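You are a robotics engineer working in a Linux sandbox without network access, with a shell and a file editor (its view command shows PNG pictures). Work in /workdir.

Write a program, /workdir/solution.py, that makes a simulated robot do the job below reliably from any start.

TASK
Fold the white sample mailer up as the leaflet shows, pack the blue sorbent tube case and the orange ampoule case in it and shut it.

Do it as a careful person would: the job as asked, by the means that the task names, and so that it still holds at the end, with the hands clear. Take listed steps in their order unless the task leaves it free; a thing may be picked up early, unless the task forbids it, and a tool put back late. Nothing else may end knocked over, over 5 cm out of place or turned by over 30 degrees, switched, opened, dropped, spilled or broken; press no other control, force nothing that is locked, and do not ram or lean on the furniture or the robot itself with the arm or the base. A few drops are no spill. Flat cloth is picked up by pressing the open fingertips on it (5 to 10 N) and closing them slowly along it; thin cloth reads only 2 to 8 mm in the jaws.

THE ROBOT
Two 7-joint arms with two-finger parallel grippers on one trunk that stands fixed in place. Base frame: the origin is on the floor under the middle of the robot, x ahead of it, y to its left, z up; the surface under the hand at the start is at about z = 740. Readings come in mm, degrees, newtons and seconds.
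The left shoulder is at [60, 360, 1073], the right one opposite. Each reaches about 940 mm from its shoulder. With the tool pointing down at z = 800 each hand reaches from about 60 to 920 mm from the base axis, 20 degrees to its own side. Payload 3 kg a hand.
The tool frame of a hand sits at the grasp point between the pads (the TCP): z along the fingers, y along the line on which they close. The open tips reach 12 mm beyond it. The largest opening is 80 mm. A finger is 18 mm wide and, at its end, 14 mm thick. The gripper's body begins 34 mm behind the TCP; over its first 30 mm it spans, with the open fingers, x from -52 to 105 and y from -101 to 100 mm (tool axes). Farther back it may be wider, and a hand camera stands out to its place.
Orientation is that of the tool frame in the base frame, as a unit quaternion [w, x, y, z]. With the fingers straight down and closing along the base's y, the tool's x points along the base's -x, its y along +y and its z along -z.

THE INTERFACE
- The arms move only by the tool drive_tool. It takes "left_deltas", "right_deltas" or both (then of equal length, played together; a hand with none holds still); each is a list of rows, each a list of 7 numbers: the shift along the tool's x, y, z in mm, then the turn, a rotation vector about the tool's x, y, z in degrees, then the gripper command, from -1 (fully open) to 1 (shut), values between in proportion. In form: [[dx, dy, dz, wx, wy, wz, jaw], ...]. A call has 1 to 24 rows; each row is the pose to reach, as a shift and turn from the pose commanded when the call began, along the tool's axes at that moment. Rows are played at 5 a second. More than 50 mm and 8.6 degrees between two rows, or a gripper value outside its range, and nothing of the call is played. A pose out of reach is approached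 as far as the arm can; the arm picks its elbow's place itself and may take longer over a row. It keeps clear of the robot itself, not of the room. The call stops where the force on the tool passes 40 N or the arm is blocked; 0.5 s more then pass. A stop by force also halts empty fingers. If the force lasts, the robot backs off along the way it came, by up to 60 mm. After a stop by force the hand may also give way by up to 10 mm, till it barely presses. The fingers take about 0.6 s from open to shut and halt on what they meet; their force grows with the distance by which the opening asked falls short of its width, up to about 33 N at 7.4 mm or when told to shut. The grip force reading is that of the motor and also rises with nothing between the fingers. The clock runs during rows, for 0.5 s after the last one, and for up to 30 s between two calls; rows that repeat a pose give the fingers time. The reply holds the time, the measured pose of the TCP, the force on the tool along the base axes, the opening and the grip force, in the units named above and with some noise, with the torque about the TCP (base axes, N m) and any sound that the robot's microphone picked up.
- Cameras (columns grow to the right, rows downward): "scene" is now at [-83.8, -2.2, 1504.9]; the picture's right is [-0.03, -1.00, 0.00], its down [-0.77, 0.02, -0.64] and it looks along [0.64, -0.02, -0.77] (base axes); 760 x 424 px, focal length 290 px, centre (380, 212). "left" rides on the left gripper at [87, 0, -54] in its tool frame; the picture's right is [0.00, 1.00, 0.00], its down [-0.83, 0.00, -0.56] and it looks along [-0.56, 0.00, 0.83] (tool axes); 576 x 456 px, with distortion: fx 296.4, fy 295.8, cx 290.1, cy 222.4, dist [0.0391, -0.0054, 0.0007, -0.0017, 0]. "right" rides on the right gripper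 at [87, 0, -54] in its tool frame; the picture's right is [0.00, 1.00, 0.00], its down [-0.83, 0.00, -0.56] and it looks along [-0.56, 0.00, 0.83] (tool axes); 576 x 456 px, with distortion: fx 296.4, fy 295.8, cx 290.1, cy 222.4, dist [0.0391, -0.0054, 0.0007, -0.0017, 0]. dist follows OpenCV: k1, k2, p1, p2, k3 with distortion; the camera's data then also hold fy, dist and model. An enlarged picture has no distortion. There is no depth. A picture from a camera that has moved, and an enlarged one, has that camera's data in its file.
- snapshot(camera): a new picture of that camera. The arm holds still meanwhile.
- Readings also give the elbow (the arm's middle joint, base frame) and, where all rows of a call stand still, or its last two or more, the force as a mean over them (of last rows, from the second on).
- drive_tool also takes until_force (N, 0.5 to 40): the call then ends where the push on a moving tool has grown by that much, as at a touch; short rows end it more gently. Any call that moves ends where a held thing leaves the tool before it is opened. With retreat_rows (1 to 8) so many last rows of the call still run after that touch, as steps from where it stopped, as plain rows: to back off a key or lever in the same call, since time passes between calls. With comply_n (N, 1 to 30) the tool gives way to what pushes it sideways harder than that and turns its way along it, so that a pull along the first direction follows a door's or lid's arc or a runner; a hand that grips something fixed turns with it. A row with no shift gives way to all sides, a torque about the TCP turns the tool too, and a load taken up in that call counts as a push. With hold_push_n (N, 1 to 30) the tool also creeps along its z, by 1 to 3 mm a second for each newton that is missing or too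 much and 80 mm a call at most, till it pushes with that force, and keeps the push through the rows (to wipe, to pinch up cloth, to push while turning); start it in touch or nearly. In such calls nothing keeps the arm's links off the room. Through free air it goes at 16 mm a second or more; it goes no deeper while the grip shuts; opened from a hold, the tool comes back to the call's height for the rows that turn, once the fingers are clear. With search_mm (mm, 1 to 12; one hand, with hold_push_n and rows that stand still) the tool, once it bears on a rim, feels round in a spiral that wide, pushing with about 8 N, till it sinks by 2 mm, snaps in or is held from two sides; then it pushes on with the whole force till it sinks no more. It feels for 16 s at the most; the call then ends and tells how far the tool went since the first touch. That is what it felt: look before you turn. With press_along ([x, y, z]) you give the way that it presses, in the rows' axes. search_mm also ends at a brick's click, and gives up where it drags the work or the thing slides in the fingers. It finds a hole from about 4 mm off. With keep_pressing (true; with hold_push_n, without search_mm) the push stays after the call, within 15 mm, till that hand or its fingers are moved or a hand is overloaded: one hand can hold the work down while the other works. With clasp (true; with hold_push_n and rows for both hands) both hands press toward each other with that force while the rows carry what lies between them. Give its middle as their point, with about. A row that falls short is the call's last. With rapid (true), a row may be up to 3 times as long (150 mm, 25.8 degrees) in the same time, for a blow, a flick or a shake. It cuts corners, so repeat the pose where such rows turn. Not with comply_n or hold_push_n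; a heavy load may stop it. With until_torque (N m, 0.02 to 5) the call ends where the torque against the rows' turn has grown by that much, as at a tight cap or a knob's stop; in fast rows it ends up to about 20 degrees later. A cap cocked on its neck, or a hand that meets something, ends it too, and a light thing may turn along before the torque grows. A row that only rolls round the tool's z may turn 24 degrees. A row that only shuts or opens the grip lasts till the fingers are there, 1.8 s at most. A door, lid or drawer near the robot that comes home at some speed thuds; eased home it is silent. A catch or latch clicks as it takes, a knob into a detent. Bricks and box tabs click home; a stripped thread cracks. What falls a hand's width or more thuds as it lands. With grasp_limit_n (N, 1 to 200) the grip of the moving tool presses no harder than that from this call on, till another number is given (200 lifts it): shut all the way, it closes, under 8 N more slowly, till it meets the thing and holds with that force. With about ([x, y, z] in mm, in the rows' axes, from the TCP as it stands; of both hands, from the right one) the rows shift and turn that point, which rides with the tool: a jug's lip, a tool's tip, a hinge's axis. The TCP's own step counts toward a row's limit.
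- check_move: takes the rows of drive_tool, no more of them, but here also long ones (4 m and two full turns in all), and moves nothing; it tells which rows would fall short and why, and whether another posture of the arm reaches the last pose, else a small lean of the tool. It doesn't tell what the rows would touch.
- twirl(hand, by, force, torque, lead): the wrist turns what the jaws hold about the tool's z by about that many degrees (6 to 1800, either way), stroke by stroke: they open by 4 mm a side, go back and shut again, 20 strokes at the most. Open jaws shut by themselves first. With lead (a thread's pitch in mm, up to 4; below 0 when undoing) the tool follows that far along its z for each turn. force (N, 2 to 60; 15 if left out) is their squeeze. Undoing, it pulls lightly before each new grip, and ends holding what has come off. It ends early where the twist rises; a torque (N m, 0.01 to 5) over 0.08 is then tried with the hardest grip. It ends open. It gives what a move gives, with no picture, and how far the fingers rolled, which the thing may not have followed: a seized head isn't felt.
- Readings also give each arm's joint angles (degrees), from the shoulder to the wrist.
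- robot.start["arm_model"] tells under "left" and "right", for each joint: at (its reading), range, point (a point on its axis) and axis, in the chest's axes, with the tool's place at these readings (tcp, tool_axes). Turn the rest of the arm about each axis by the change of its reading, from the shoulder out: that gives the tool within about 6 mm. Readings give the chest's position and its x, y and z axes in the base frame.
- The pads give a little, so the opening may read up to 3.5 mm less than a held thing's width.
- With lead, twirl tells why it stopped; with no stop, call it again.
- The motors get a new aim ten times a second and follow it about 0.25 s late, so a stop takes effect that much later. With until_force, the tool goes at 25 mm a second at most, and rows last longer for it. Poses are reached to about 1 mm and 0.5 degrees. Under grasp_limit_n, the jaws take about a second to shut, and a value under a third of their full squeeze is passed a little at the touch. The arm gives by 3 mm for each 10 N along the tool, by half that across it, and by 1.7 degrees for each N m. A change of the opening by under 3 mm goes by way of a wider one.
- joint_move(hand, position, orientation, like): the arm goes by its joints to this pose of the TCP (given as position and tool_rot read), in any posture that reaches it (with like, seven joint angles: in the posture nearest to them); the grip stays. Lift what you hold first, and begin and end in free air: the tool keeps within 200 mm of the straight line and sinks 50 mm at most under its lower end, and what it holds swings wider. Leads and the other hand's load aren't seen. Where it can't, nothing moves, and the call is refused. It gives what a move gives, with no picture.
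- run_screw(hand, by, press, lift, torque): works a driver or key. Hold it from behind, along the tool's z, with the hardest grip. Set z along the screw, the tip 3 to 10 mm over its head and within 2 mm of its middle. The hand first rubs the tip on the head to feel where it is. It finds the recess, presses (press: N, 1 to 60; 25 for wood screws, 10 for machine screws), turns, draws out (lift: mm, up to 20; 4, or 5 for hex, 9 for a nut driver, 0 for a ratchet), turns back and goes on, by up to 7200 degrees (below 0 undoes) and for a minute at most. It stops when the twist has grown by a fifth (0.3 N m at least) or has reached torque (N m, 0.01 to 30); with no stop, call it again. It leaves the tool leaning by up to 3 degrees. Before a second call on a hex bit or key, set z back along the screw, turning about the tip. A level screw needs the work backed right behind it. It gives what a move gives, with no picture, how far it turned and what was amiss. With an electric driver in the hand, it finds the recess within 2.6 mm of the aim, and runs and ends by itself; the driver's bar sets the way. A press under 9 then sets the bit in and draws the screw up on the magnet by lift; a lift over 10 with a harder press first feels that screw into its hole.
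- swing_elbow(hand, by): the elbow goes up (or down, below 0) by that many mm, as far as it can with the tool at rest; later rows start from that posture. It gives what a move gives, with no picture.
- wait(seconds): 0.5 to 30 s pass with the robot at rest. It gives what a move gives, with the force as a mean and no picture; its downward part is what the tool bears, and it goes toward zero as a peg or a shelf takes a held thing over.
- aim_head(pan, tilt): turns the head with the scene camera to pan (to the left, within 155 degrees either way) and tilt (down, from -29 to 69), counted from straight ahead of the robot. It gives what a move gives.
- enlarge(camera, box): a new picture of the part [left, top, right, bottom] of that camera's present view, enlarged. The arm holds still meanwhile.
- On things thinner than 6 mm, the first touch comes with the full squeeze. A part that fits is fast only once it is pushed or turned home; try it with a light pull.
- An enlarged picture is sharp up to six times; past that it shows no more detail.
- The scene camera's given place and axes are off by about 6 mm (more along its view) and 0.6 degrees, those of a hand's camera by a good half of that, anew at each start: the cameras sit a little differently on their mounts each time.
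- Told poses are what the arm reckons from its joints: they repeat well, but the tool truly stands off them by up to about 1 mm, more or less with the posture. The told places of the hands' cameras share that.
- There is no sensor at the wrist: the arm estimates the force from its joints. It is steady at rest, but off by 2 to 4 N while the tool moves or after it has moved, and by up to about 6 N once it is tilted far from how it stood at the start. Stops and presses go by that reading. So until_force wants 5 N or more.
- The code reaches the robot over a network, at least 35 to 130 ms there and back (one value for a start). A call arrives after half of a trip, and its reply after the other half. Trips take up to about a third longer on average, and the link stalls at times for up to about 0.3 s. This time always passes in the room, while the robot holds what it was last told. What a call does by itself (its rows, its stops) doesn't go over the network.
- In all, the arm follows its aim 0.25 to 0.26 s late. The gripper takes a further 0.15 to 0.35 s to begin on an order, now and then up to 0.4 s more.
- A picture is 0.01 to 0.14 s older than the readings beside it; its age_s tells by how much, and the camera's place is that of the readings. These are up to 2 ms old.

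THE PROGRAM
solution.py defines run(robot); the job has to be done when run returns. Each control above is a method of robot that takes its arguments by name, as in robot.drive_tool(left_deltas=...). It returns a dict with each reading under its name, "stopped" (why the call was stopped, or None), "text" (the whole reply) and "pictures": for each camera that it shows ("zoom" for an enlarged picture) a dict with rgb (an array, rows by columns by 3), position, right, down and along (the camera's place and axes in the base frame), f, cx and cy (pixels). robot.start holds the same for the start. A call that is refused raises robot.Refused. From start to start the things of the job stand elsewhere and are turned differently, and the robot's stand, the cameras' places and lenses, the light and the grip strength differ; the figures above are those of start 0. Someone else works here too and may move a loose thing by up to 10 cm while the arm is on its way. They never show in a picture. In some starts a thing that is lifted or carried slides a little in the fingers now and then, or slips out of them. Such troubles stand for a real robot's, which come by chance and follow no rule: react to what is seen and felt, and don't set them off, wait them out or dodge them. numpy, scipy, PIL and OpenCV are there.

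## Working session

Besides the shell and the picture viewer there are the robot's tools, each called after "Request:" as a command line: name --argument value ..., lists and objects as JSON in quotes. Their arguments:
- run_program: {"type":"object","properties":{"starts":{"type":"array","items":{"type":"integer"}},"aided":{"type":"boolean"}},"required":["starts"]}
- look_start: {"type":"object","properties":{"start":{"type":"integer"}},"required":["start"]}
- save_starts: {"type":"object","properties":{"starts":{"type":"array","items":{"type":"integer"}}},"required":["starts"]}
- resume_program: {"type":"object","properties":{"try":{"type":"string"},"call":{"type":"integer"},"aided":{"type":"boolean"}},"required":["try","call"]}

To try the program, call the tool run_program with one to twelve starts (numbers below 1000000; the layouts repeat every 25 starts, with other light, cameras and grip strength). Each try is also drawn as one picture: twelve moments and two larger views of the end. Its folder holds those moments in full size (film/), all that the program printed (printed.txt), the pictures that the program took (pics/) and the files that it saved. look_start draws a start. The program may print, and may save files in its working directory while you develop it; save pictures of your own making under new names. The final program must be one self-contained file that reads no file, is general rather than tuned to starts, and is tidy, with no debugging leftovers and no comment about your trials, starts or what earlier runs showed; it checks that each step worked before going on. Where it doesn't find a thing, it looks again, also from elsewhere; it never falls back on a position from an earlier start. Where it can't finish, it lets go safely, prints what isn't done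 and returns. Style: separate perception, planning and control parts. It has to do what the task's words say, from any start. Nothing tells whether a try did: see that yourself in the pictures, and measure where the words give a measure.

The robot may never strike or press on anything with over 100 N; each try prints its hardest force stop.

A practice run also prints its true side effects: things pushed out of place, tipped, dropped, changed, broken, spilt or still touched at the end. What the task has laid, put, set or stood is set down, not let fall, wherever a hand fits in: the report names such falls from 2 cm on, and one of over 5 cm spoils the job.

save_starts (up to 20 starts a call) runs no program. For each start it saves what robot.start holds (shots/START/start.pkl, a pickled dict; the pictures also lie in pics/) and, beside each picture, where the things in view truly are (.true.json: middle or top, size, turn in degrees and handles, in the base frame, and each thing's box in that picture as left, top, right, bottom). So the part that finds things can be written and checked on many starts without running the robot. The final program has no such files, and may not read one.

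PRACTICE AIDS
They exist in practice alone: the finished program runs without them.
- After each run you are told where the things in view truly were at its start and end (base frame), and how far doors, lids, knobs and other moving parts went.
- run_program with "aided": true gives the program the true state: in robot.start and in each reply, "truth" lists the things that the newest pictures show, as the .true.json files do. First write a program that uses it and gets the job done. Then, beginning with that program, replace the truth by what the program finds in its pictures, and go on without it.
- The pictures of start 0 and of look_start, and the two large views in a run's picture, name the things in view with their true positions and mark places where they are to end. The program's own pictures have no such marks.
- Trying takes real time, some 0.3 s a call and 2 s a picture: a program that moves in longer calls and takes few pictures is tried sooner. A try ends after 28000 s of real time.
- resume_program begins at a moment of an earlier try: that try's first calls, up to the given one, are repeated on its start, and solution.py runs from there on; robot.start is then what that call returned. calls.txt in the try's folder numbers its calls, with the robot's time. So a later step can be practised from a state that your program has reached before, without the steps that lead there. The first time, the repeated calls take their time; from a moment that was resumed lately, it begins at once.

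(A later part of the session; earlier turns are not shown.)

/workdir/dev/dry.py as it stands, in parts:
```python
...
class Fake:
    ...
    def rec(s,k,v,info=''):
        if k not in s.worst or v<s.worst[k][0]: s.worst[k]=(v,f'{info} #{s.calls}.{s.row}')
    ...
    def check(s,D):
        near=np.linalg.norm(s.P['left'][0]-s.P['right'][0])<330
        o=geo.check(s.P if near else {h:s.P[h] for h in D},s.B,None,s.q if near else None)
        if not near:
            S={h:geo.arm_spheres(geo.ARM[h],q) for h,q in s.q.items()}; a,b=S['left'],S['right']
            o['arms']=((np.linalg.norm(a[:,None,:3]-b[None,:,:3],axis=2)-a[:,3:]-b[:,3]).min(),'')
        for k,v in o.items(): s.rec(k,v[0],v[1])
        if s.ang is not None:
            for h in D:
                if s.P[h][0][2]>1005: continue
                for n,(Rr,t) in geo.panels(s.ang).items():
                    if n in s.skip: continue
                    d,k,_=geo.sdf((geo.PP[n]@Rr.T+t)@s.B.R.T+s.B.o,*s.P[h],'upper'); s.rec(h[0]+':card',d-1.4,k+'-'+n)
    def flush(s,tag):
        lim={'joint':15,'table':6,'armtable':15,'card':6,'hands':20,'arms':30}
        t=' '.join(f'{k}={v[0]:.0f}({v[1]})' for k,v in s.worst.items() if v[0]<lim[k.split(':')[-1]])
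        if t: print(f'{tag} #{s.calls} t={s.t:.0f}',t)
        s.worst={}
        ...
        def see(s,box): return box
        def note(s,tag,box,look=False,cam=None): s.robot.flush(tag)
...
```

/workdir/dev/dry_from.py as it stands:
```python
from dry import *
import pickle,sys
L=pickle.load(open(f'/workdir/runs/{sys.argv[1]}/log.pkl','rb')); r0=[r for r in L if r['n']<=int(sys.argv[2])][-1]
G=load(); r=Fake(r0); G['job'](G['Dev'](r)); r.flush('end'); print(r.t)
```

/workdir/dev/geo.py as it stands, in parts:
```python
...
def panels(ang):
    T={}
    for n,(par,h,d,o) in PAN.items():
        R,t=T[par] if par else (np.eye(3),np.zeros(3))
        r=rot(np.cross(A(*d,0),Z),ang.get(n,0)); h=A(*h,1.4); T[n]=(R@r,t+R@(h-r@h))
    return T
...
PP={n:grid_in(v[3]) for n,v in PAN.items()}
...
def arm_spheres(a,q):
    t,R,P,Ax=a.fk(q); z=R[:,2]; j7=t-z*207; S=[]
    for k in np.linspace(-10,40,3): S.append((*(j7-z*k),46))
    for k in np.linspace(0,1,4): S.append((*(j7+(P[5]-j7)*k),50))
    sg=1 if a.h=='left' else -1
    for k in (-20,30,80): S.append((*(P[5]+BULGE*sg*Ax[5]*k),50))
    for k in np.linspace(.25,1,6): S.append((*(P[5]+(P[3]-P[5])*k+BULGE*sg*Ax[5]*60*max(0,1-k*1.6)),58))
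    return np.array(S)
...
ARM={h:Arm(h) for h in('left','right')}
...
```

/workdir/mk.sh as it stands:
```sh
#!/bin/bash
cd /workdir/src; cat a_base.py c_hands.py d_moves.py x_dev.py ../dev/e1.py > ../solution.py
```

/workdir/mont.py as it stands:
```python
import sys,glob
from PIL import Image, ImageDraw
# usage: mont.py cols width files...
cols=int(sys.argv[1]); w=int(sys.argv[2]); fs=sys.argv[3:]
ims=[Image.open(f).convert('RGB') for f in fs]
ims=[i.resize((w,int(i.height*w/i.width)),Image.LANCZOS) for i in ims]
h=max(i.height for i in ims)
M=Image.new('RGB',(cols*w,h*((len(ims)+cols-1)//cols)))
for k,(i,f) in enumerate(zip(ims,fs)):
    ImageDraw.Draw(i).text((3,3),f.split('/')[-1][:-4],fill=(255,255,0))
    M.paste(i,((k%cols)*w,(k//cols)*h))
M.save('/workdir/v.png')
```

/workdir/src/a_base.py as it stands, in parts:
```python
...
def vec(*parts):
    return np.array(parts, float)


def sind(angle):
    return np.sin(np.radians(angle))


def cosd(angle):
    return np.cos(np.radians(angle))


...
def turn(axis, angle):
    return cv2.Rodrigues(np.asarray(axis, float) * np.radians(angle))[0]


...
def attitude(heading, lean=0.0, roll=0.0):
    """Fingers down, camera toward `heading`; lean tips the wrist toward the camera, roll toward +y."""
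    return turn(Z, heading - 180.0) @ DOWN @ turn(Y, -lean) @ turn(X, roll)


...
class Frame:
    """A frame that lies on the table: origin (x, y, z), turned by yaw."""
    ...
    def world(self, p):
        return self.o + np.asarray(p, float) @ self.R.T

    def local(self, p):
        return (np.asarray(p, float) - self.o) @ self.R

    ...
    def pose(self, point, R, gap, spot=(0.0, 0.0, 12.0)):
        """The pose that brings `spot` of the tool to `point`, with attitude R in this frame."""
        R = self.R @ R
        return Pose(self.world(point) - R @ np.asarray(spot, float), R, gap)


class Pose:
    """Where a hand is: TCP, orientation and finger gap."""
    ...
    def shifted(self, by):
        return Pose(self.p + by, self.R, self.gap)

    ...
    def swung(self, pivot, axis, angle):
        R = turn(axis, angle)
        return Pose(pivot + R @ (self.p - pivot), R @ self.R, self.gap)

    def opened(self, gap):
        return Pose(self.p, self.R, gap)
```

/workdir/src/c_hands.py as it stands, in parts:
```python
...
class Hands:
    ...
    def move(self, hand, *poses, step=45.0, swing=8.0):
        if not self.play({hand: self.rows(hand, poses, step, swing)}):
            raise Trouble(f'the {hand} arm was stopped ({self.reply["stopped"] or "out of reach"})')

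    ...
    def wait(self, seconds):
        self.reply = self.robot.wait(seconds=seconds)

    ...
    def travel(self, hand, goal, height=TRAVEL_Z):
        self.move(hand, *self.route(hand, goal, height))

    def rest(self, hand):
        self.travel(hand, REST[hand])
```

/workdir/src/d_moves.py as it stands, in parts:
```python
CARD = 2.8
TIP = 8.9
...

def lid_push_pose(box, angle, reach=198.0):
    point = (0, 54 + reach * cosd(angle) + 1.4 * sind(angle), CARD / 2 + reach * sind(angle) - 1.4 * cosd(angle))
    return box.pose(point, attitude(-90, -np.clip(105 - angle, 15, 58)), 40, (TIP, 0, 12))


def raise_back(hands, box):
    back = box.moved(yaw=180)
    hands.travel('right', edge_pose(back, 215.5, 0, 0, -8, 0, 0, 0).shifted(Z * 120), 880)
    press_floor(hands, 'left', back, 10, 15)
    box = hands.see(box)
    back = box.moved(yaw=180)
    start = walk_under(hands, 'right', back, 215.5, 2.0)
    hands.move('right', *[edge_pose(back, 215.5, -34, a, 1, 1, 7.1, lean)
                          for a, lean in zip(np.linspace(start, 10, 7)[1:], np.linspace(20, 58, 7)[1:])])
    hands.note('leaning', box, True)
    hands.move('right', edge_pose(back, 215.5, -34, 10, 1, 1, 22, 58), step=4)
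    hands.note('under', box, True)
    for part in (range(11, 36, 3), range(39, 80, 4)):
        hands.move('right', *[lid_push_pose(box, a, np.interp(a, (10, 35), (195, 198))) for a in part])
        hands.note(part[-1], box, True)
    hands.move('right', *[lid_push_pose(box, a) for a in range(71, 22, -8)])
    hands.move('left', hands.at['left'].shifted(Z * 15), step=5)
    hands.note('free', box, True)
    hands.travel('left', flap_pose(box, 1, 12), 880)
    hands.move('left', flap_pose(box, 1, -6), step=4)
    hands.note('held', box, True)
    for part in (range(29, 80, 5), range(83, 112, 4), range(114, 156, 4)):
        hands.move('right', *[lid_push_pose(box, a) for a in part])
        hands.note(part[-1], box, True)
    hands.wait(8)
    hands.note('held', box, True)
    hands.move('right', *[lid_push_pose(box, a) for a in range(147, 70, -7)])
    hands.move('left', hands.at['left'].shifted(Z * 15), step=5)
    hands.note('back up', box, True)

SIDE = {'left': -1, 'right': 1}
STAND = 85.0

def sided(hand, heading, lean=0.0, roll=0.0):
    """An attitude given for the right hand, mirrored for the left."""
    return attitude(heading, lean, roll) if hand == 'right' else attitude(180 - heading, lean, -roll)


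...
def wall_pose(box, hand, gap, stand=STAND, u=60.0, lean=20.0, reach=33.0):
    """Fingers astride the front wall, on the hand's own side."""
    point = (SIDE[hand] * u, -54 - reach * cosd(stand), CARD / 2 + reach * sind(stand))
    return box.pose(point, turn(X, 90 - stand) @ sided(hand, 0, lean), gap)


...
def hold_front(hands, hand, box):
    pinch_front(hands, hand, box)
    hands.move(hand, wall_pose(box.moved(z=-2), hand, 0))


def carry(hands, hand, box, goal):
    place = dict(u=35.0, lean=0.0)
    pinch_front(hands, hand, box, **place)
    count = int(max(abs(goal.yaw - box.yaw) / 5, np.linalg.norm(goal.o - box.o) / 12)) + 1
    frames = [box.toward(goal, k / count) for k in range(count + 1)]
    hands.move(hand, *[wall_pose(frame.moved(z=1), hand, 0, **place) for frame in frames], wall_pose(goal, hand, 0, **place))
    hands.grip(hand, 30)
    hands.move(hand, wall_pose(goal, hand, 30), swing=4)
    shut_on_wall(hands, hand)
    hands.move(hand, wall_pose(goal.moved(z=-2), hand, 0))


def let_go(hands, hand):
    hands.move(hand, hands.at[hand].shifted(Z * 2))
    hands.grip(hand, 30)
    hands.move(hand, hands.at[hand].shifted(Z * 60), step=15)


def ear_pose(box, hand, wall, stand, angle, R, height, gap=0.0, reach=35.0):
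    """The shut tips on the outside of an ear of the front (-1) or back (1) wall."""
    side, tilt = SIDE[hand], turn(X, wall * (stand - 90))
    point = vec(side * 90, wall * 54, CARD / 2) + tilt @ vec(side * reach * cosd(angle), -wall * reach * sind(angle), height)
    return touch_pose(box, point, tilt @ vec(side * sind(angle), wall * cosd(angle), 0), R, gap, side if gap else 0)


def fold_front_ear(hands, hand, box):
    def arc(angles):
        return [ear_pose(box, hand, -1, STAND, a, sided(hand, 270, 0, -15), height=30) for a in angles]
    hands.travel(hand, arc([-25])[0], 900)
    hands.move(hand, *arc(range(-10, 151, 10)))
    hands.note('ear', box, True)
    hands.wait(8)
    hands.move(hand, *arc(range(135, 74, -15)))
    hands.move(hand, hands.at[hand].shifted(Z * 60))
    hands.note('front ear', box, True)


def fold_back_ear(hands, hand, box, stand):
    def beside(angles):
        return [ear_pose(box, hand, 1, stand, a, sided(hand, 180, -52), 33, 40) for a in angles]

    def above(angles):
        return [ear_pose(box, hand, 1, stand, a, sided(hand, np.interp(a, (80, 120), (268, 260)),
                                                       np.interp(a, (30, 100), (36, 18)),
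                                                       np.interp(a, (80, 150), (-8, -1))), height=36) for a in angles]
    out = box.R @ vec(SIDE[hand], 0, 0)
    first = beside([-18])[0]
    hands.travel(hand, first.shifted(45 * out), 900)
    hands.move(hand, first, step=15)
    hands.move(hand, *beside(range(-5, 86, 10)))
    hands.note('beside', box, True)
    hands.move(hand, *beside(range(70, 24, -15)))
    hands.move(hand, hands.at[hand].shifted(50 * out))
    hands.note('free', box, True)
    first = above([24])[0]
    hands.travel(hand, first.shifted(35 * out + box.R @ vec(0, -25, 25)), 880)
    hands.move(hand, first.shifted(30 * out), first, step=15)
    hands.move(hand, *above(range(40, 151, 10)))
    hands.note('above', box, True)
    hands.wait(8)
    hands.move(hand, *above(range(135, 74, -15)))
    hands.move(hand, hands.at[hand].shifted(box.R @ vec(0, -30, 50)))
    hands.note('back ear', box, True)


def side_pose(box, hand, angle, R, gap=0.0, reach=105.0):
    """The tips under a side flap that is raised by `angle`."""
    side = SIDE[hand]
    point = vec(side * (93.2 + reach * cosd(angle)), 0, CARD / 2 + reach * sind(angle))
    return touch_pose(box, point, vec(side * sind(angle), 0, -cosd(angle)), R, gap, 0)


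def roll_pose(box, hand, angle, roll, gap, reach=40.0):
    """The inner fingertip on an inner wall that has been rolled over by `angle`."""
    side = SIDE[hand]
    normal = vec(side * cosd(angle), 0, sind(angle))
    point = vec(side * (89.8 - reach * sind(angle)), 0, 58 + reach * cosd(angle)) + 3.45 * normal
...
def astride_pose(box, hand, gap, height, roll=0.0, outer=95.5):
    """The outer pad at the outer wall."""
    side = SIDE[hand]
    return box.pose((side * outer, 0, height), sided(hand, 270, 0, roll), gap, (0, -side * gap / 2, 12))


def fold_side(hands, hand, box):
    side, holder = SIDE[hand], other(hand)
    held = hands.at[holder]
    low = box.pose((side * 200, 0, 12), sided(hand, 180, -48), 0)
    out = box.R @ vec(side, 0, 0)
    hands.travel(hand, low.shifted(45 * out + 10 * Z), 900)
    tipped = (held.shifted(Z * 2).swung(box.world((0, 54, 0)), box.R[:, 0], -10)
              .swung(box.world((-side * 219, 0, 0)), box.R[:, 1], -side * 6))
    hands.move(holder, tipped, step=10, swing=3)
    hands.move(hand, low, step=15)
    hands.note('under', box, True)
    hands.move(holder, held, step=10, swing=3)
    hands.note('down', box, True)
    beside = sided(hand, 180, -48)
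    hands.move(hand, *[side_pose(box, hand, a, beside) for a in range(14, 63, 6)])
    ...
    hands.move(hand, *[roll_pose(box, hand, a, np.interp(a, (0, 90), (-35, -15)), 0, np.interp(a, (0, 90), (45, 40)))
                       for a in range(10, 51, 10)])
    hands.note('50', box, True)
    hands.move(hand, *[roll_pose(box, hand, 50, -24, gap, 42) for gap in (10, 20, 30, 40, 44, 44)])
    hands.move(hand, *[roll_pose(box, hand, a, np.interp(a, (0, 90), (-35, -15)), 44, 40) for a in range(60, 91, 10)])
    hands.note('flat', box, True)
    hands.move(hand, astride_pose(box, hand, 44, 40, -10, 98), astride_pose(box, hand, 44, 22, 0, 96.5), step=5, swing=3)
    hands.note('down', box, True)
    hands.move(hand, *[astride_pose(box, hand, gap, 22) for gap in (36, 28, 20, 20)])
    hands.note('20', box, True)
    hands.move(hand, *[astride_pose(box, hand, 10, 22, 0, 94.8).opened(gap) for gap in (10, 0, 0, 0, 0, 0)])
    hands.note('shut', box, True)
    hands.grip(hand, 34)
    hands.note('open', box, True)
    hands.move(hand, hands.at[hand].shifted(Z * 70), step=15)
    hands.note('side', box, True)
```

```bash
cd /workdir && grep '^\[' runs/032_start0/printed.txt | cut -c1-22 | head -24 | tr '\n' ';'; python3 - <<'E'
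s=open('src/d_moves.py').read()
i=s.index("def lid_push_pose"); j=s.index("def raise_back")
s=s[:i]+'''def lid_push_pose(box, angle, reach=198.0):
    point = (0, 54 + reach * cosd(angle) + 1.4 * sind(angle), CARD / 2 + reach * sind(angle) - 1.4 * cosd(angle))
    return box.pose(point, attitude(-90, -np.clip(105 - angle, 28, 58)), 40, (TIP, 0, 12))


def crease_back(hands, box):
    hands.move('right', *[lid_push_pose(box, a) for a in range(114, 131, 4)],
               *[lid_push_pose(box, 130 + (198 - reach) / 20, reach) for reach in range(190, 69, -10)])
    hands.note('slid', box, True)
    hands.move('right', *[lid_push_pose(box, a, 70) for a in range(140, 155, 2)])
    hands.note('152', box, True)
    hands.wait(25)
    hands.note('held', box, True)
    hands.move('right', *[lid_push_pose(box, a, 70 + (154 - a) * 2.6) for a in range(150, 104, -5)],
               *[lid_push_pose(box, a) for a in range(100, 79, -5)])
    hands.move('left', hands.at['left'].shifted(Z * 15), step=5)
    hands.note('back up', box, True)


'''+s[j:]
i=s.index("    for part in (range(29, 80, 5)"); j=s.index("SIDE = ")
s=s[:i]+'''    hands.move('right', *[lid_push_pose(box, a) for a in range(29, 112, 4)])
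    crease_back(hands, box)


'''+s[j:]
s=s.replace("STAND = 85.0","STAND = 88.0")
s=s.replace("""    hands.move(hand, hands.at[hand].shifted(box.R @ vec(0, -30, 50)))
    hands.note('back ear', box, True)
""","""    hands.move(hand, hands.at[hand].shifted(box.R @ vec(0, -30, 50)))
    hands.note('back ear', box, True)


def right_back_wall(hands, hand, box):
    \"\"\"Presses the back ear down, which pulls the back wall upright.\"\"\"
    def on_ear(stand, above=0.0):
        point = vec(SIDE[hand] * 91, 54, CARD / 2) + turn(X, stand - 90) @ vec(0, -38, 47.5 + above)
        return box.pose(point, sided(hand, 270, 20), 0, (0, 0, 12))
    hands.move(hand, on_ear(76, 25), on_ear(76, 4), step=15)
    hands.move(hand, *[on_ear(stand) for stand in (80, 84, 88, 90, 90)])
    hands.note('righted', box, True)
    hands.move(hand, on_ear(86, 4), on_ear(84, 12), on_ear(84, 12).shifted(box.R @ vec(0, -20, 40)), step=10)
    hands.note('off', box, True)
""")
s=s.replace(""".swung(box.world((0, 54, 0)), box.R[:, 0], -10)""",""".swung(box.world((0, 54, 0)), box.R[:, 0], -4)""")
s=s.replace("""    hands.move(hand, *[astride_pose(box, hand, gap, 22) for gap in (36, 28, 20, 20)])
    hands.note('20', box, True)
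    hands.move(hand, *[astride_pose(box, hand, 10, 22, 0, 94.8).opened(gap) for gap in (10, 0, 0, 0, 0, 0)])
""","""    hands.move(hand, *[astride_pose(box, hand, gap, 18) for gap in (36, 28, 20, 20)])
    hands.note('20', box, True)
    hands.move(hand, *[astride_pose(box, hand, 10, 15, 0, 94.8).opened(gap) for gap in (10, 0, 0, 0, 0, 0)])
""")
open('src/d_moves.py','w').write(s)
E
cat > dev/e1.py <<'E'
def job(H):
    H.at['left'].gap=60; H.at['right'].gap=40
    H.B=B=H.see(Frame(620,-160,-193))
    H.at['left']=H.at['left'].shifted(-Z*8.6)
    crease_back(H,B)
    H.rest('left'); H.rest('right')
    B=H.see(B); st=H.known.get('B',85)
    H.B=S=Frame(600,-200,-90)
    carry(H,'right',B,S)
    H.note('carried',S,True)
    H.robot.B=S; H.robot.ang=dict(F=85,B=83)
    fold_front_ear(H,'left',S)
    H.robot.ang=dict(F=85,B=83,lfe=90)
    fold_back_ear(H,'left',S,min(st-3,88))
    H.robot.ang=dict(F=85,B=83,lfe=90,lbe=90)
    hold_front(H,'left',S)
    let_go(H,'right')
    H.note('changed',S,True)
    fold_front_ear(H,'right',S)
    H.robot.ang=dict(F=85,B=83,lfe=90,lbe=90,rfe=90)
    fold_back_ear(H,'right',S,min(st-3,88))
    H.robot.ang=dict(F=85,B=83,lfe=90,lbe=90,rfe=90,rbe=90); H.robot.skip=('ro','rt','ri','rfe','rbe')
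    right_back_wall(H,'right',S)
    fold_side(H,'right',S)
    H.rest('right')
    H.note('end',S,True)
E
./mk.sh; python3 dev/dry_from.py 032_start0 29
```

```text
[9] down t=70 l:e[ 2.4;[10] push t=72 l:e[ 2.;[11] lift t=74 l:e[ 2.;[14] lean t=77 l:e[ 2.;[15] leaning t=80 l:e[;[17] under t=82 l:e[-3;[19] 35 t=84 l:e[-3.2 ;[21] 79 t=87 l:e[-3.2 ;[24] free t=91 l:e[-0.;[27] held t=97 l:e[-0.;[29] 79 t=100 l:e[-0.9;[31] 111 t=102 l:e[-0.;[33] 154 t=105 l:e[-1.;[35] held t=114 l:e[-1;[38] back up t=118 l:e;[50] carried t=146 r:e;[53] ear t=153 l:e[-0.;[57] front ear t=164 l;[61] beside t=173 l:e[;[64] free t=176 l:e[ 0;[68] above t=185 l:e[-;[72] back ear t=197 l:;[80] changed t=210 l:e;[83] ear t=218 l:e[-0.;ear #16 t=71 arms=11( #15.10) hands=17(body/block #16.16)
beside #21 t=91 arms=21( #19.1) l:card=3(body-T #19.6)
free #23 t=93 l:card=6(f-2-lbe #22.1)
above #26 t=103 l:joint=6(q7 [ 40  39 -11 106 -82   6 113] #24.21) arms=-3( #26.11) l:card=3(block-L #26.11)
back ear #28 t=114 arms=8( #27.0)
changed #35 t=127 arms=-5( #29.8) l:card=1(f-2-F #32.0) r:card=-4(f+2-F #33.0)
ear #37 t=135 hands=19(block/body #37.16) r:card=3(f+2-rfe #37.4)
beside #42 t=155 r:card=1(f+2-rbe #42.6)
free #44 t=157 r:card=1(f+2-rbe #43.1)
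above #47 t=167 r:joint=5(q6 [ -6  38   3 134 -15 -28  12] #46.4) r:card=2(block-L #47.11)
under #55 t=191 r:card=2(body-T #53.6)
down #56 t=192 l:card=1(f-2-F #56.2)
down #63 t=207 arms=13( #63.7)
20 #64 t=209 arms=17( #64.0)
shut #65 t=211 arms=27( #65.0)
open #66 t=212 arms=27( #66.0)
side #67 t=214 arms=24( #67.1)
217.1999999999999
```

```bash
cd /workdir && python3 - <<'E'
s=open('src/d_moves.py').read()
s=s.replace("""def ear_pose(""","""def stand_off(hands, hand, box):
    \"\"\"Up out of the box and out to the side, where the hand can turn clear of the lid.\"\"\"
    here, R = box.local(hands.at[hand].p), hands.at[hand].R
    up = vec(here[0], min(here[1], -20), max(here[2], 100))
    hands.move(hand, *[Pose(box.world(p), R, hands.at[hand].gap) for p in (up, vec(SIDE[hand] * 200, -20, 140))])


def ear_pose(""")
s=s.replace("""    hands.move(hand, hands.at[hand].shifted(Z * 60))
    hands.note('front ear', box, True)""","""    stand_off(hands, hand, box)
    hands.note('front ear', box, True)""")
s=s.replace("""    hands.note('off', box, True)
""","""    hands.note('off', box, True)
    stand_off(hands, hand, box)
""")
s=s.replace("""    hands.move(hand, hands.at[hand].shifted(Z * 70), step=15)
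    hands.note('side', box, True)""","""    hands.move(hand, hands.at[hand].shifted(Z * 70), step=15)
    hands.note('side', box, True)
    stand_off(hands, hand, box)""")
s=s.replace("""    hands.move(hand, hands.at[hand].shifted(50 * out))
    hands.note('free', box, True)""","""    hands.move(hand, hands.at[hand].shifted(60 * out))
    hands.note('free', box, True)
    stand_off(hands, hand, box)""")
s=s.replace("""    hands.travel(hand, first.shifted(35 * out + box.R @ vec(0, -25, 25)), 880)""","""    hands.travel(hand, first.shifted(60 * out + box.R @ vec(0, -25, 25)), 880)""")
open('src/d_moves.py','w').write(s)
E
./mk.sh; python3 dev/dry_from.py 032_start0 30 | cut -c1-150
```

```text
ear #16 t=71 arms=11( #15.10) hands=17(body/block #16.16)
beside #21 t=91 l:card=4(body-lw #21.9)
free #23 t=94 l:card=6(f-2-lbe #22.1)
above #27 t=105 l:joint=-2(q7 [ 25  37   4 108 -95  12 117] #25.19) arms=-3( #27.11) l:card=3(block-L #27.11)
back ear #29 t=116 arms=8( #28.0)
changed #36 t=128 arms=-5( #30.8) l:card=1(f-2-F #33.0) r:card=-4(f+2-F #34.0)
ear #38 t=137 hands=19(block/body #38.16) r:card=3(f+2-rfe #38.4)
beside #43 t=157 r:card=1(f+2-rbe #43.6)
free #45 t=159 r:card=1(f+2-rbe #44.1)
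above #49 t=170 r:joint=5(q6 [ -6  38   3 134 -15 -28  12] #48.5) r:card=2(block-L #49.11)
down #59 t=197 l:card=1(f-2-F #59.2)
down #66 t=212 arms=13( #66.7)
20 #67 t=213 arms=17( #67.0)
shut #68 t=215 arms=27( #68.0)
open #69 t=217 arms=27( #69.0)
side #70 t=218 arms=24( #70.1)
end #72 t=222 arms=23( #71.0)
222.19999999999996
```

Request:
resume_program --try "032_start0" --call 54 --aided true

```text
start 0: the program ran to its end; ended at 327 s after 113 calls; force stops 0; side effects: sample mailer front is still touched; picture: runs/034_start0/film.png
truly, at the start (base frame, mm): white sample mailer middle [546.0, -134.0, 741.0], turned -93.0 degrees; blue sorbent tube case middle [584.0, 268.0, 752.0], turned 52.0 degrees; white sample mailer inside top [550.0, -134.0, 743.0], turned -93.0 degrees; orange ampoule case middle [650.0, 215.0, 752.0], turned 52.0 degrees; grey post tray middle [617.0, 242.0, 744.0], turned 52.0 degrees; white sample mailer right back ear middle [621.0, -252.0, 741.0], turned to 0.0 degrees (shut 90.0, open 0.0); white sample mailer right outer wall middle [538.0, -257.0, 741.0], turned to -0.0 degrees (shut 90.0, open 0.0); white sample mailer right wall top middle [536.0, -290.0, 741.0], turned to 0.0 degrees (shut 90.0, open 0.0); white sample mailer right lid wing middle [705.0, -247.0, 741.0], turned to 0.0 degrees (shut 90.0, open 0.0); white sample mailer right inner wall middle [534.0, -322.0, 741.0], turned to 0.0 degrees (shut 90.0, open 0.0); white sample mailer back wall middle [629.0, -139.0, 741.0], turned to -0.0 degrees (shut 90.0, open 0.0); white sample mailer left inner wall middle [557.0, 54.0, 741.0], turned to 0.0 degrees (shut 90.0, open 0.0); white sample mailer right front ear middle [457.0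, -242.0, 741.0], turned to -0.0 degrees (shut 90.0, open 0.0); white sample mailer lid middle [711.0, -144.0, 741.0], turned to -0.0 degrees (shut 90.0, open 0.0); white sample mailer left wall top middle [555.0, 22.0, 741.0], turned to 0.0 degrees (shut 90.0, open 0.0); white sample mailer front wall middle [462.0, -129.0, 741.0], turned to 0.0 degrees (shut 90.0, open 0.0)
truly, at the end (base frame, mm): white sample mailer middle [601.0, -201.0, 743.0], turned -90.0 degrees; blue sorbent tube case middle [584.0, 268.0, 752.0], turned 52.0 degrees; white sample mailer inside top [605.0, -201.0, 745.0], turned -90.0 degrees; orange ampoule case middle [650.0, 215.0, 752.0], turned 52.0 degrees; white sample mailer left front ear middle [569.0, -110.0, 771.0], turned to 86.7 degrees (shut 90.0, open 0.0); white sample mailer front wall middle [545.0, -201.0, 772.0], turned to 87.4 degrees (shut 90.0, open 0.0); white sample mailer left outer wall middle [601.0, -78.0, 742.0], turned to 1.2 degrees (shut 90.0, open 0.0); white sample mailer left back ear middle [634.0, -106.0, 772.0], turned to 77.8 degrees (shut 90.0, open 0.0); white sample mailer left wall top middle [601.0, -45.0, 742.0], turned to 1.0 degrees (shut 90.0, open 0.0); white sample mailer back wall middle [657.0, -201.0, 773.0], turned to 84.6 degrees (shut 90.0, open 0.0); white sample mailer left lid wing middle [656.0, -98.0, 854.0], turned to 28.0 degrees (shut 90.0, open 0.0); white sample mailer left inner wall middle [601.0, -13.0, 743.0], turned to 0.5 degrees (shut 90.0, open 0.0); white sample mailer lid middle [666.0, -200.0, 854.0], turned to -0.8 degrees (shut 90.0, open 0.0); white sample mailer right front ear middle [569.0, -292.0, 774.0], turned to 87.0 degrees (shut 90.0, open 0.0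); white sample mailer right outer wall middle [600.0, -324.0, 744.0], turned to -1.1 degrees (shut 90.0, open 0.0); white sample mailer tuck flap middle [674.0, -198.0, 932.0], turned to 1.1 degrees (shut 90.0, open 0.0)
truly, parts that move: white sample mailer right back ear turns from 90 (shut) to 0 (open) degrees: 0 at the start, -41.9 to 1 on the way, -3.2 at the end; white sample mailer right outer wall turns from 90 (shut) to 0 (open) degrees: -0 at the start, -1.1 to 2.8 on the way, -1.1 at the end; white sample mailer right wall top turns from 90 (shut) to 0 (open) degrees: 0 at the start, -0.6 to 76.6 on the way, 38.4 at the end; white sample mailer right lid wing turns from 90 (shut) to 0 (open) degrees: 0 at the start, -1.2 to 0.1 on the way, -1 at the end; white sample mailer right inner wall turns from 90 (shut) to 0 (open) degrees: 0 at the start, 0 to 11.3 on the way, 0.2 at the end; white sample mailer back wall turns from 90 (shut) to 0 (open) degrees: -0 at the start, -0 to 151.4 on the way, 84.6 at the end; white sample mailer left inner wall turns from 90 (shut) to 0 (open) degrees: 0 at the start, 0 to 0.5 on the way, 0.5 at the end; white sample mailer right front ear turns from 90 (shut) to 0 (open) degrees: -0 at the start, -0.9 to 148.9 on the way, 87 at the end
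 F=82 B=85 L=-1 lfe=87 rfe=87 lbe=78 rbe=-3 lo=4 lt=1 lw=28 ?T,rw
[88] down t=301 l:e[ 0.7 -0.1  1.8] F[-3.1 -1.   4.3] g2.8 r:e[ 1.2 -1.1 -0.5] F[ 1.8  0.7 -4. ] g0.0
      box [1.  0.2] 0.0 z1 tilt0 F=88 B=85 L=-1 lfe=87 rfe=87 lbe=78 rbe=-3 lt=1 ro=3 rt=13 ri=11 lw=28 ?T,rw
[90] 62 t=303 l:e[1.2 0.5 3.1] F[-0.6  3.4  5.7] g2.8 r:e[ 0.7 -0.3 -0.9] F[ 1.3  1.5 -2.2] g0.0
      box [3. 1.] 0.0 z5 tilt3 F=87 B=85 lfe=87 rfe=87 lbe=78 rbe=-3 lo=3 lt=1 ro=3 rt=77 ri=10 lw=28 rw=-1 ?L,T
[92] spun t=306 l:e[0.9 0.3 2.4] F[-0.2  1.   4.5] g2.8 r:e[ 0.6 -0.5 -0.9] F[ 0.3  1.2 -2.7] g0.0
      box [2. 1.] 0.0 z3 tilt1 F=87 B=85 lfe=87 rfe=87 lbe=78 rbe=-3 lo=2 lt=1 ro=-1 rt=38 lw=28 rw=-1 ?L,T
[94] 90 t=308 l:e[0.9 0.2 2.4] F[0.2 1.1 5.2] g2.8 r:e[ 0.7 -0.9  0.2] F[ 0.8  1.6 -0.5] g0.0
      box [2. 1.] 0.0 z3 tilt1 F=87 B=85 lfe=87 rfe=87 lbe=78 rbe=-3 lo=2 lt=1 ro=-1 rt=38 lw=28 rw=-1 ?T,li
[96] 50 t=310 l:e[0.9 0.2 2.4] F[0.  0.3 5.3] g2.8 r:e[ 0.1 -0.8 -0. ] F[ 0.9  0.1 -0.5] g0.0
      box [2. 1.] 0.0 z3 tilt1 F=87 B=85 lfe=87 rfe=87 lbe=78 rbe=-3 lo=2 lt=1 ro=-1 rt=38 lw=28 rw=-1 ?T,li
[99] flat t=313 l:e[1.  0.2 2.4] F[1.2 1.7 3.9] g2.8 r:e[ 1.  -0.4 -0.1] F[0.8 0.6 0.2] g44.0
      box [2. 1.] 0.0 z3 tilt1 F=87 B=85 lfe=87 rfe=87 lbe=78 rbe=-3 lo=2 lt=1 ro=-1 rt=38 lw=28 rw=-1 ?T,li
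[101] down t=316 l:e[1.  0.2 2.4] F[1.2 1.9 4.6] g2.8 r:e[ 0.7 -1.  -0.6] F[0.5 1.1 1. ] g44.0
      box [2. 1.] 0.0 z3 tilt1 F=87 B=85 lfe=87 rfe=87 lbe=78 rbe=-3 lo=2 lt=1 ro=-1 rt=38 lw=28 rw=-1 ?T,li
[103] 20 t=317 l:e[1.  0.2 2.3] F[0.1 1.4 3.4] g2.8 r:e[ 0.5 -1.5 -0.5] F[-1.6 -0.7  1.3] g20.1
      box [2. 1.] 0.0 z3 tilt1 F=87 B=85 lfe=87 rfe=87 lbe=78 rbe=-3 lo=2 lt=1 ro=-1 rt=38 lw=28 rw=-1 ?T,li
[105] shut t=319 l:e[1.1 0.1 2.3] F[0.2 0.9 3.9] g2.8 r:e[ 0.6 -1.5 -0.5] F[0.4 1.  0.9] g2.4
      box [1.8 1. ] 0.0 z2 tilt1 F=87 B=85 lfe=87 rfe=91 lbe=78 rbe=-3 lo=2 lt=1 ro=-1 rt=38 lw=28 rw=-1 ?L,T
[107] open t=321 l:e[1.  0.2 2.3] F[0.3 1.  3.9] g2.8 r:e[ 0.6 -1.6 -0.5] F[0.  0.8 0.4] g34.4
      box [1.8 1. ] 0.0 z2 tilt1 F=87 B=85 lfe=87 rfe=87 lbe=78 rbe=-3 lo=2 lt=1 ro=-1 rt=38 lw=28 rw=-1 ?L,T
[109] side t=323 l:e[1.1 0.1 2.3] F[0.7 1.2 4. ] g2.8 r:e[ 0.6 -0.8 -0.2] F[ 0.   1.  -0.1] g34.4
      box [1.8 1. ] 0.0 z2 tilt1 F=87 B=85 lfe=87 rfe=87 lbe=78 rbe=-3 lo=1 lt=1 ro=-1 rt=38 lw=28 rw=-1 ?T,li
[112] end t=326 l:e[ 0.8 -0.1  2.2] F[-1.1 -0.9  4.8] g2.8
      box [1.2 0.8] 0.0 z2 tilt1 F=87 B=85 T=1 lfe=87 rfe=87 lbe=78 rbe=-3 lo=1 lt=1 ro=-1 lw=28 rw=-1 ?rt,ri
```

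```bash
cd /workdir && python3 - <<'E'
import re
L=open('runs/034_start0/printed.txt').read().split('\n')
for a,b in list(zip(L,L[1:]))[:48]:
    if a.startswith('['): print(a.split(' l:')[0].split(' r:')[0][:24],b.split('?')[0].strip() if b.startswith('    ') else '')
    elif a.startswith('   >'): print(a[:150])
E
python3 mont.py 4 420 $(ls runs/034_start0/pics/*zoom.png | sed -n '2,4p;9,13p;17,20p')
```

```text
[3] slid t=104 box [ 0.1 -0.4] 0.0 z0 tilt0 F=83 B=135 L=4 lbe=-1 rbe=-1
[5] 152 t=107 box [-0.4 -0.9] 0.0 z0 tilt0 F=83 B=146 L=7 lbe=-17 rbe=-17
[7] held t=132 box [-0.6 -1. ] 0.0 z0 tilt0 F=82 B=151 L=2 lbe=-42 rbe=-42
[10] back up t=137 box [ 0.3 -2. ] 0.6 z1 tilt0 F=82 B=91 L=2 lbe=-22 rbe=-22
   > 16 the right wrist leant on something, up to 12 N
   > 17 the right wrist leant on something, up to 13 N
   > 18 the right wrist leant on something, up to 6 N
[22] carried t=166 box [-0.  -0.2] 0.0 z0 tilt0 F=88 B=87 T=1 lbe=-22 rbe=-22
[25] ear t=174 box [ 0.4 -0. ] 0.0 z1 tilt0 F=88 B=87 lfe=148 lbe=-22 rbe=-22
[29] front ear t=186 box [0. 0.] 0.0 z1 tilt0 F=88 B=87 lfe=87 rbe=-22
[33] beside t=194 box [11.  5.] -5.1 z0 tilt0 F=89 B=93 lfe=87 lbe=57 rbe=-22 lt=1 rw=-1
[36] free t=197 box [ 1. -0.] 0.0 z0 tilt0 F=88 B=90 lfe=87 lbe=27 rbe=-22 lt=1 rw=-1
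[41] above t=208 box [2.6 2. ] -1.1 z1 tilt0 F=88 B=71 lfe=87 lbe=130 rbe=-18 lt=1 lw=38
[45] back ear t=219 box [1.  0.2] 0.0 z0 tilt0 F=88 B=71 lfe=87 lbe=78 rbe=-17 lt=1 lw=38
[53] changed t=232 box [ 1. -0.] 0.0 z1 tilt0 F=88 B=72 lfe=87 lbe=78 rbe=-17 lt=1 lw=38 rw=-1
[56] ear t=240 box [0.  0.2] 0.0 z1 tilt0 F=88 B=72 lfe=87 rfe=149 lbe=78 rbe=-17 lt=1 lw=38 rw=-1
[60] front ear t=252 box [ 1. -0.] 0.0 z1 tilt0 F=88 B=72 lfe=87 rfe=87 lbe=78 rbe=-17 lt=1 lw=38 rw=-1
[64] beside t=260 box [ 0.8 -0. ] 0.0 z1 tilt0 F=88 B=90 lfe=87 rfe=87 lbe=78 rbe=1 lt=1 lw=28 rw=-1
[67] free t=263 box [ 1. -0.] 0.0 z1 tilt0 F=88 B=86 lfe=87 rfe=87 lbe=78 rbe=-3 lt=1 lw=28 rw=-1
[72] above t=274 box [ 1. -0.] 0.0 z1 tilt0 F=88 B=86 L=-1 lfe=87 rfe=87 lbe=78 rbe=-3 lt=1 lw=28 rw=-1
[76] back ear t=285 box [ 0.6 -0. ] 0.0 z1 tilt0 F=88 B=86 L=-1 lfe=87 rfe=87 lbe=78 rbe=-3 lw=28 rw=-1
[79] righted t=288 box [ 1. -0.] 0.0 z0 tilt0 F=88 B=86 L=-1 lfe=87 rfe=87 lbe=78 rbe=-3 lw=28 rw=-1
[81] off t=290 box [ 1. -0.] 0.0 z1 tilt0 F=88 B=86 L=-1 T=1 lfe=87 rfe=87 lbe=78 rbe=-3 lw=28 rw=-1
[86] under t=299 box [-1.  -0.8] -0.6 z22 tilt11 F=82 B=85 L=-1 lfe=87 rfe=87 lbe=78 rbe=-3 lo=4 lt=1 lw=28
[88] down t=301 box [1.  0.2] 0.0 z1 tilt0 F=88 B=85 L=-1 lfe=87 rfe=87 lbe=78 rbe=-3 lt=1 ro=3 rt=13 ri=11 lw=28
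[90] 62 t=303 box [3. 1.] 0.0 z5 tilt3 F=87 B=85 lfe=87 rfe=87 lbe=78 rbe=-3 lo=3 lt=1 ro=3 rt=77 ri=10 lw=28 rw=-1
```

View /workdir/v.png

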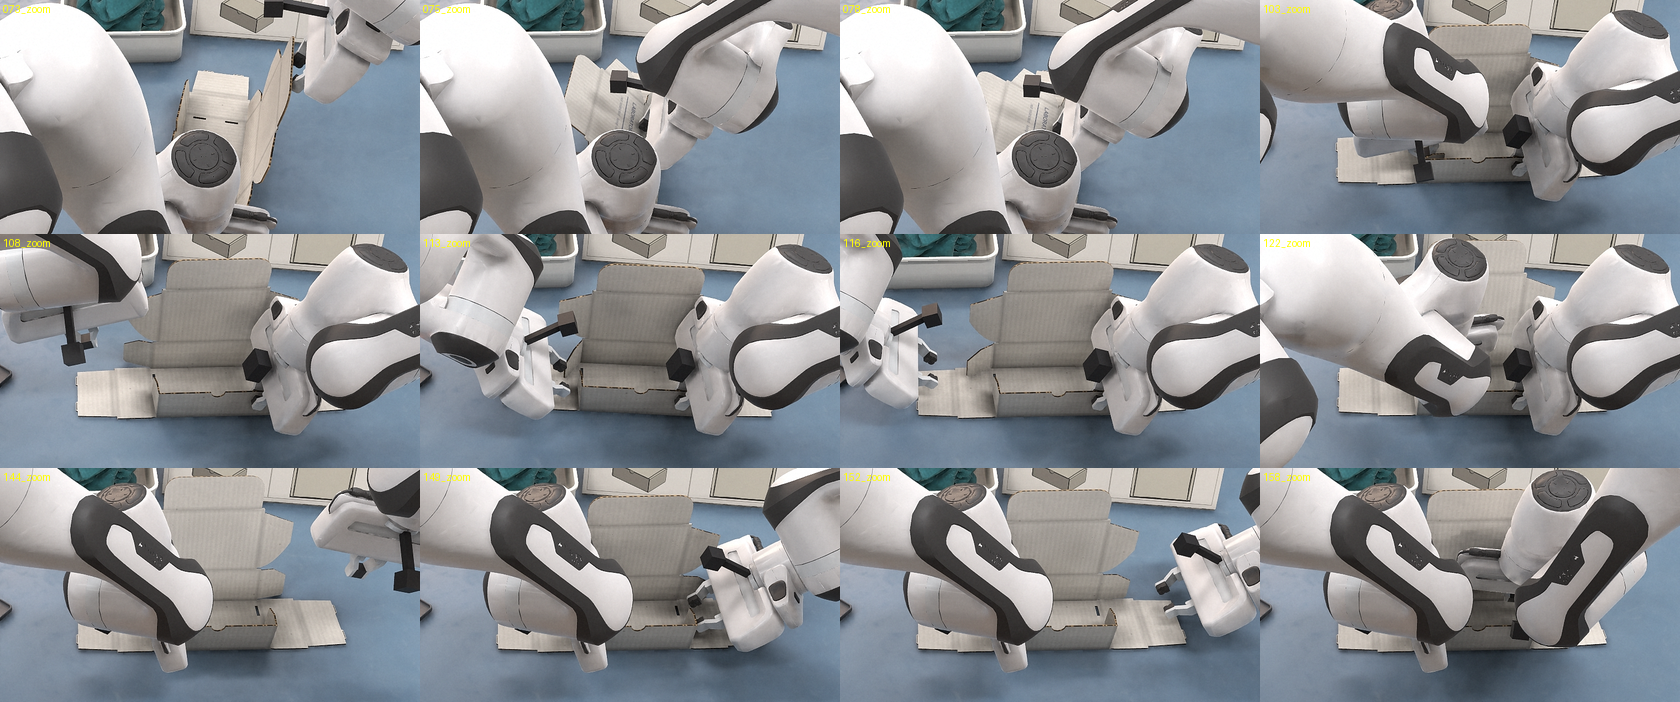

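```bash
cd /workdir && python3 - <<'E'
s=open('src/d_moves.py').read()
s=s.replace("range(140, 155, 2)","(138, 140, 142, 143)").replace("70 + (154 - a) * 2.6) for a in range(150, 104, -5)","70 + (143 - a) * 3.3) for a in range(140, 104, -5)")
s=s.replace("hands.wait(25)","hands.wait(15)")
i=s.index("def fold_back_ear"); j=s.index("def right_back_wall")
s=s[:i]+'''def fold_back_ear(hands, hand, box):
    def beside(angles):
        return [ear_pose(box, hand, 1, np.interp(a, (0, 40), (82, 88)), a, sided(hand, 180, -52), 33,
                         np.interp(a, (0, 50), (80, 32))) for a in angles]

    def above(angles):
        return [ear_pose(box, hand, 1, 82, a, sided(hand, np.interp(a, (80, 120), (268, 260)),
                                                    np.interp(a, (30, 100), (32, 18)),
                                                    np.interp(a, (80, 150), (-8, -1))), 36) for a in angles]
    out = box.R @ vec(SIDE[hand], 0, 0)
    first = beside([-25])[0]
    hands.travel(hand, first.shifted(45 * out), 880)
    hands.move(hand, first, step=15)
    hands.move(hand, *beside(range(-10, 91, 10)))
    hands.note('beside', box, True)
    hands.move(hand, *beside(range(75, 29, -15)))
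    hands.move(hand, hands.at[hand].shifted(60 * out))
    hands.note('free', box, True)
    stand_off(hands, hand, box)
    first = above([28])[0]
    hands.travel(hand, first.shifted(60 * out + box.R @ vec(0, -50, 50)), 880)
    hands.move(hand, first.shifted(box.R @ vec(0, -50, 50)), first.shifted(Z * 35), first, step=15)
    hands.note('behind', box, True)
    hands.move(hand, *above(range(40, 151, 10)))
    hands.note('above', box, True)
    hands.wait(8)
    hands.move(hand, *above(range(135, 74, -15)))
    hands.move(hand, hands.at[hand].shifted(box.R @ vec(0, -30, 50)))
    hands.note('back ear', box, True)


'''+s[j:]
s=s.replace("place = dict(u=35.0, lean=0.0)","place = dict(u=-30.0, lean=0.0)")
s=s.replace("hands.move(hand, wall_pose(goal, hand, 30), swing=4)","hands.move(hand, wall_pose(goal, hand, 30), step=25, swing=5)")
open('src/d_moves.py','w').write(s)
s=open('dev/dry.py').read()
s=s.replace("                for n,(Rr,t) in geo.panels(s.ang).items():\n","                S=geo.arm_spheres(geo.ARM[h],s.q[h])\n                for n,(Rr,t) in geo.panels(s.ang).items():\n                    if n in('T','L','lw','rw'): s.rec(h[0]+':armcard',(np.linalg.norm(((geo.PP[n][::4]@Rr.T+t)@s.B.R.T+s.B.o)[:,None]-S[None,:,:3],axis=2)-S[:,3]).min(),n)\n")
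s=s.replace("lim={'joint':15,'table':6,'armtable':15,'card':6,'hands':20,'arms':30}","lim={'joint':12,'table':5,'armtable':15,'card':4,'hands':15,'arms':-20,'armcard':15}")
open('dev/dry.py','w').write(s)
E
cat > dev/e1.py <<'E'
def job(H):
    H.at['left'].gap=60; H.at['right'].gap=40
    H.B=B=H.see(Frame(620,-160,-193))
    H.at['left']=H.at['left'].shifted(-Z*8.6)
    crease_back(H,B)
    H.rest('left'); H.rest('right')
    B=H.see(B)
    H.B=S=Frame(600,-200,-90)
    carry(H,'left',B,S)
    H.note('carried',S,True)
    A=H.robot.ang=dict(F=88,B=85); H.robot.B=S
    fold_front_ear(H,'right',S); A['rfe']=90
    fold_back_ear(H,'right',S); A['rbe']=90
    hold_front(H,'right',S)
    let_go(H,'left')
    H.note('changed',S,True)
    fold_front_ear(H,'left',S); A['lfe']=90
    fold_back_ear(H,'left',S); A['lbe']=90
    H.robot.skip=('lo','lt','li','lfe','lbe')
    right_back_wall(H,'left',S)
    fold_side(H,'left',S)
    H.rest('left')
    H.note('end',S,True)
E
./mk.sh; python3 dev/dry_from.py 032_start0 30 | cut -c1-190
cat > show.py <<'E'
import sys,glob
d=sorted(glob.glob('/workdir/runs/*'))[-1] if len(sys.argv)<4 else glob.glob(f'/workdir/runs/{sys.argv[3]}*')[0]
L=open(d+'/printed.txt').read().split('\n')+['']; out=[]
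for a,b in zip(L,L[1:]):
    if a.startswith('['): out.append(a.split(' l:')[0].split(' r:')[0][:26]+' '+(b.split('?')[0].strip() if b.startswith('    ') else ''))
    elif a and not a.startswith('     '): out.append(a[:170])
print('\n'.join(out[int(sys.argv[1]):int(sys.argv[2])]))
E
```

```text
ear #17 t=64 r:card=3(f+2-rfe #17.4)
beside #22 t=84 r:card=1(f+2-rbe #22.6)
free #24 t=86 r:card=2(f+2-rbe #23.2)
behind #27 t=95 r:joint=11(q6 [ -5  36   1 133 -23 -22  19] #27.10) r:card=-2(block-rw #27.10)
above #28 t=98 r:card=-1(block-L #28.11)
changed #37 t=122 r:card=-1(f-2-F #34.0) l:card=3(f-2-F #35.0)
beside #44 t=150 l:card=2(body-lw #44.10)
behind #49 t=162 l:card=-2(block-lw #49.10)
above #50 t=165 l:card=-1(block-L #50.11)
righted #54 t=179 l:card=2(block-L #53.2)
under #59 t=190 arms=-28( #56.0) r:card=-0(f+2-F #58.0)
down #60 t=191 r:card=-1(f-2-F #60.2)
217.5
```

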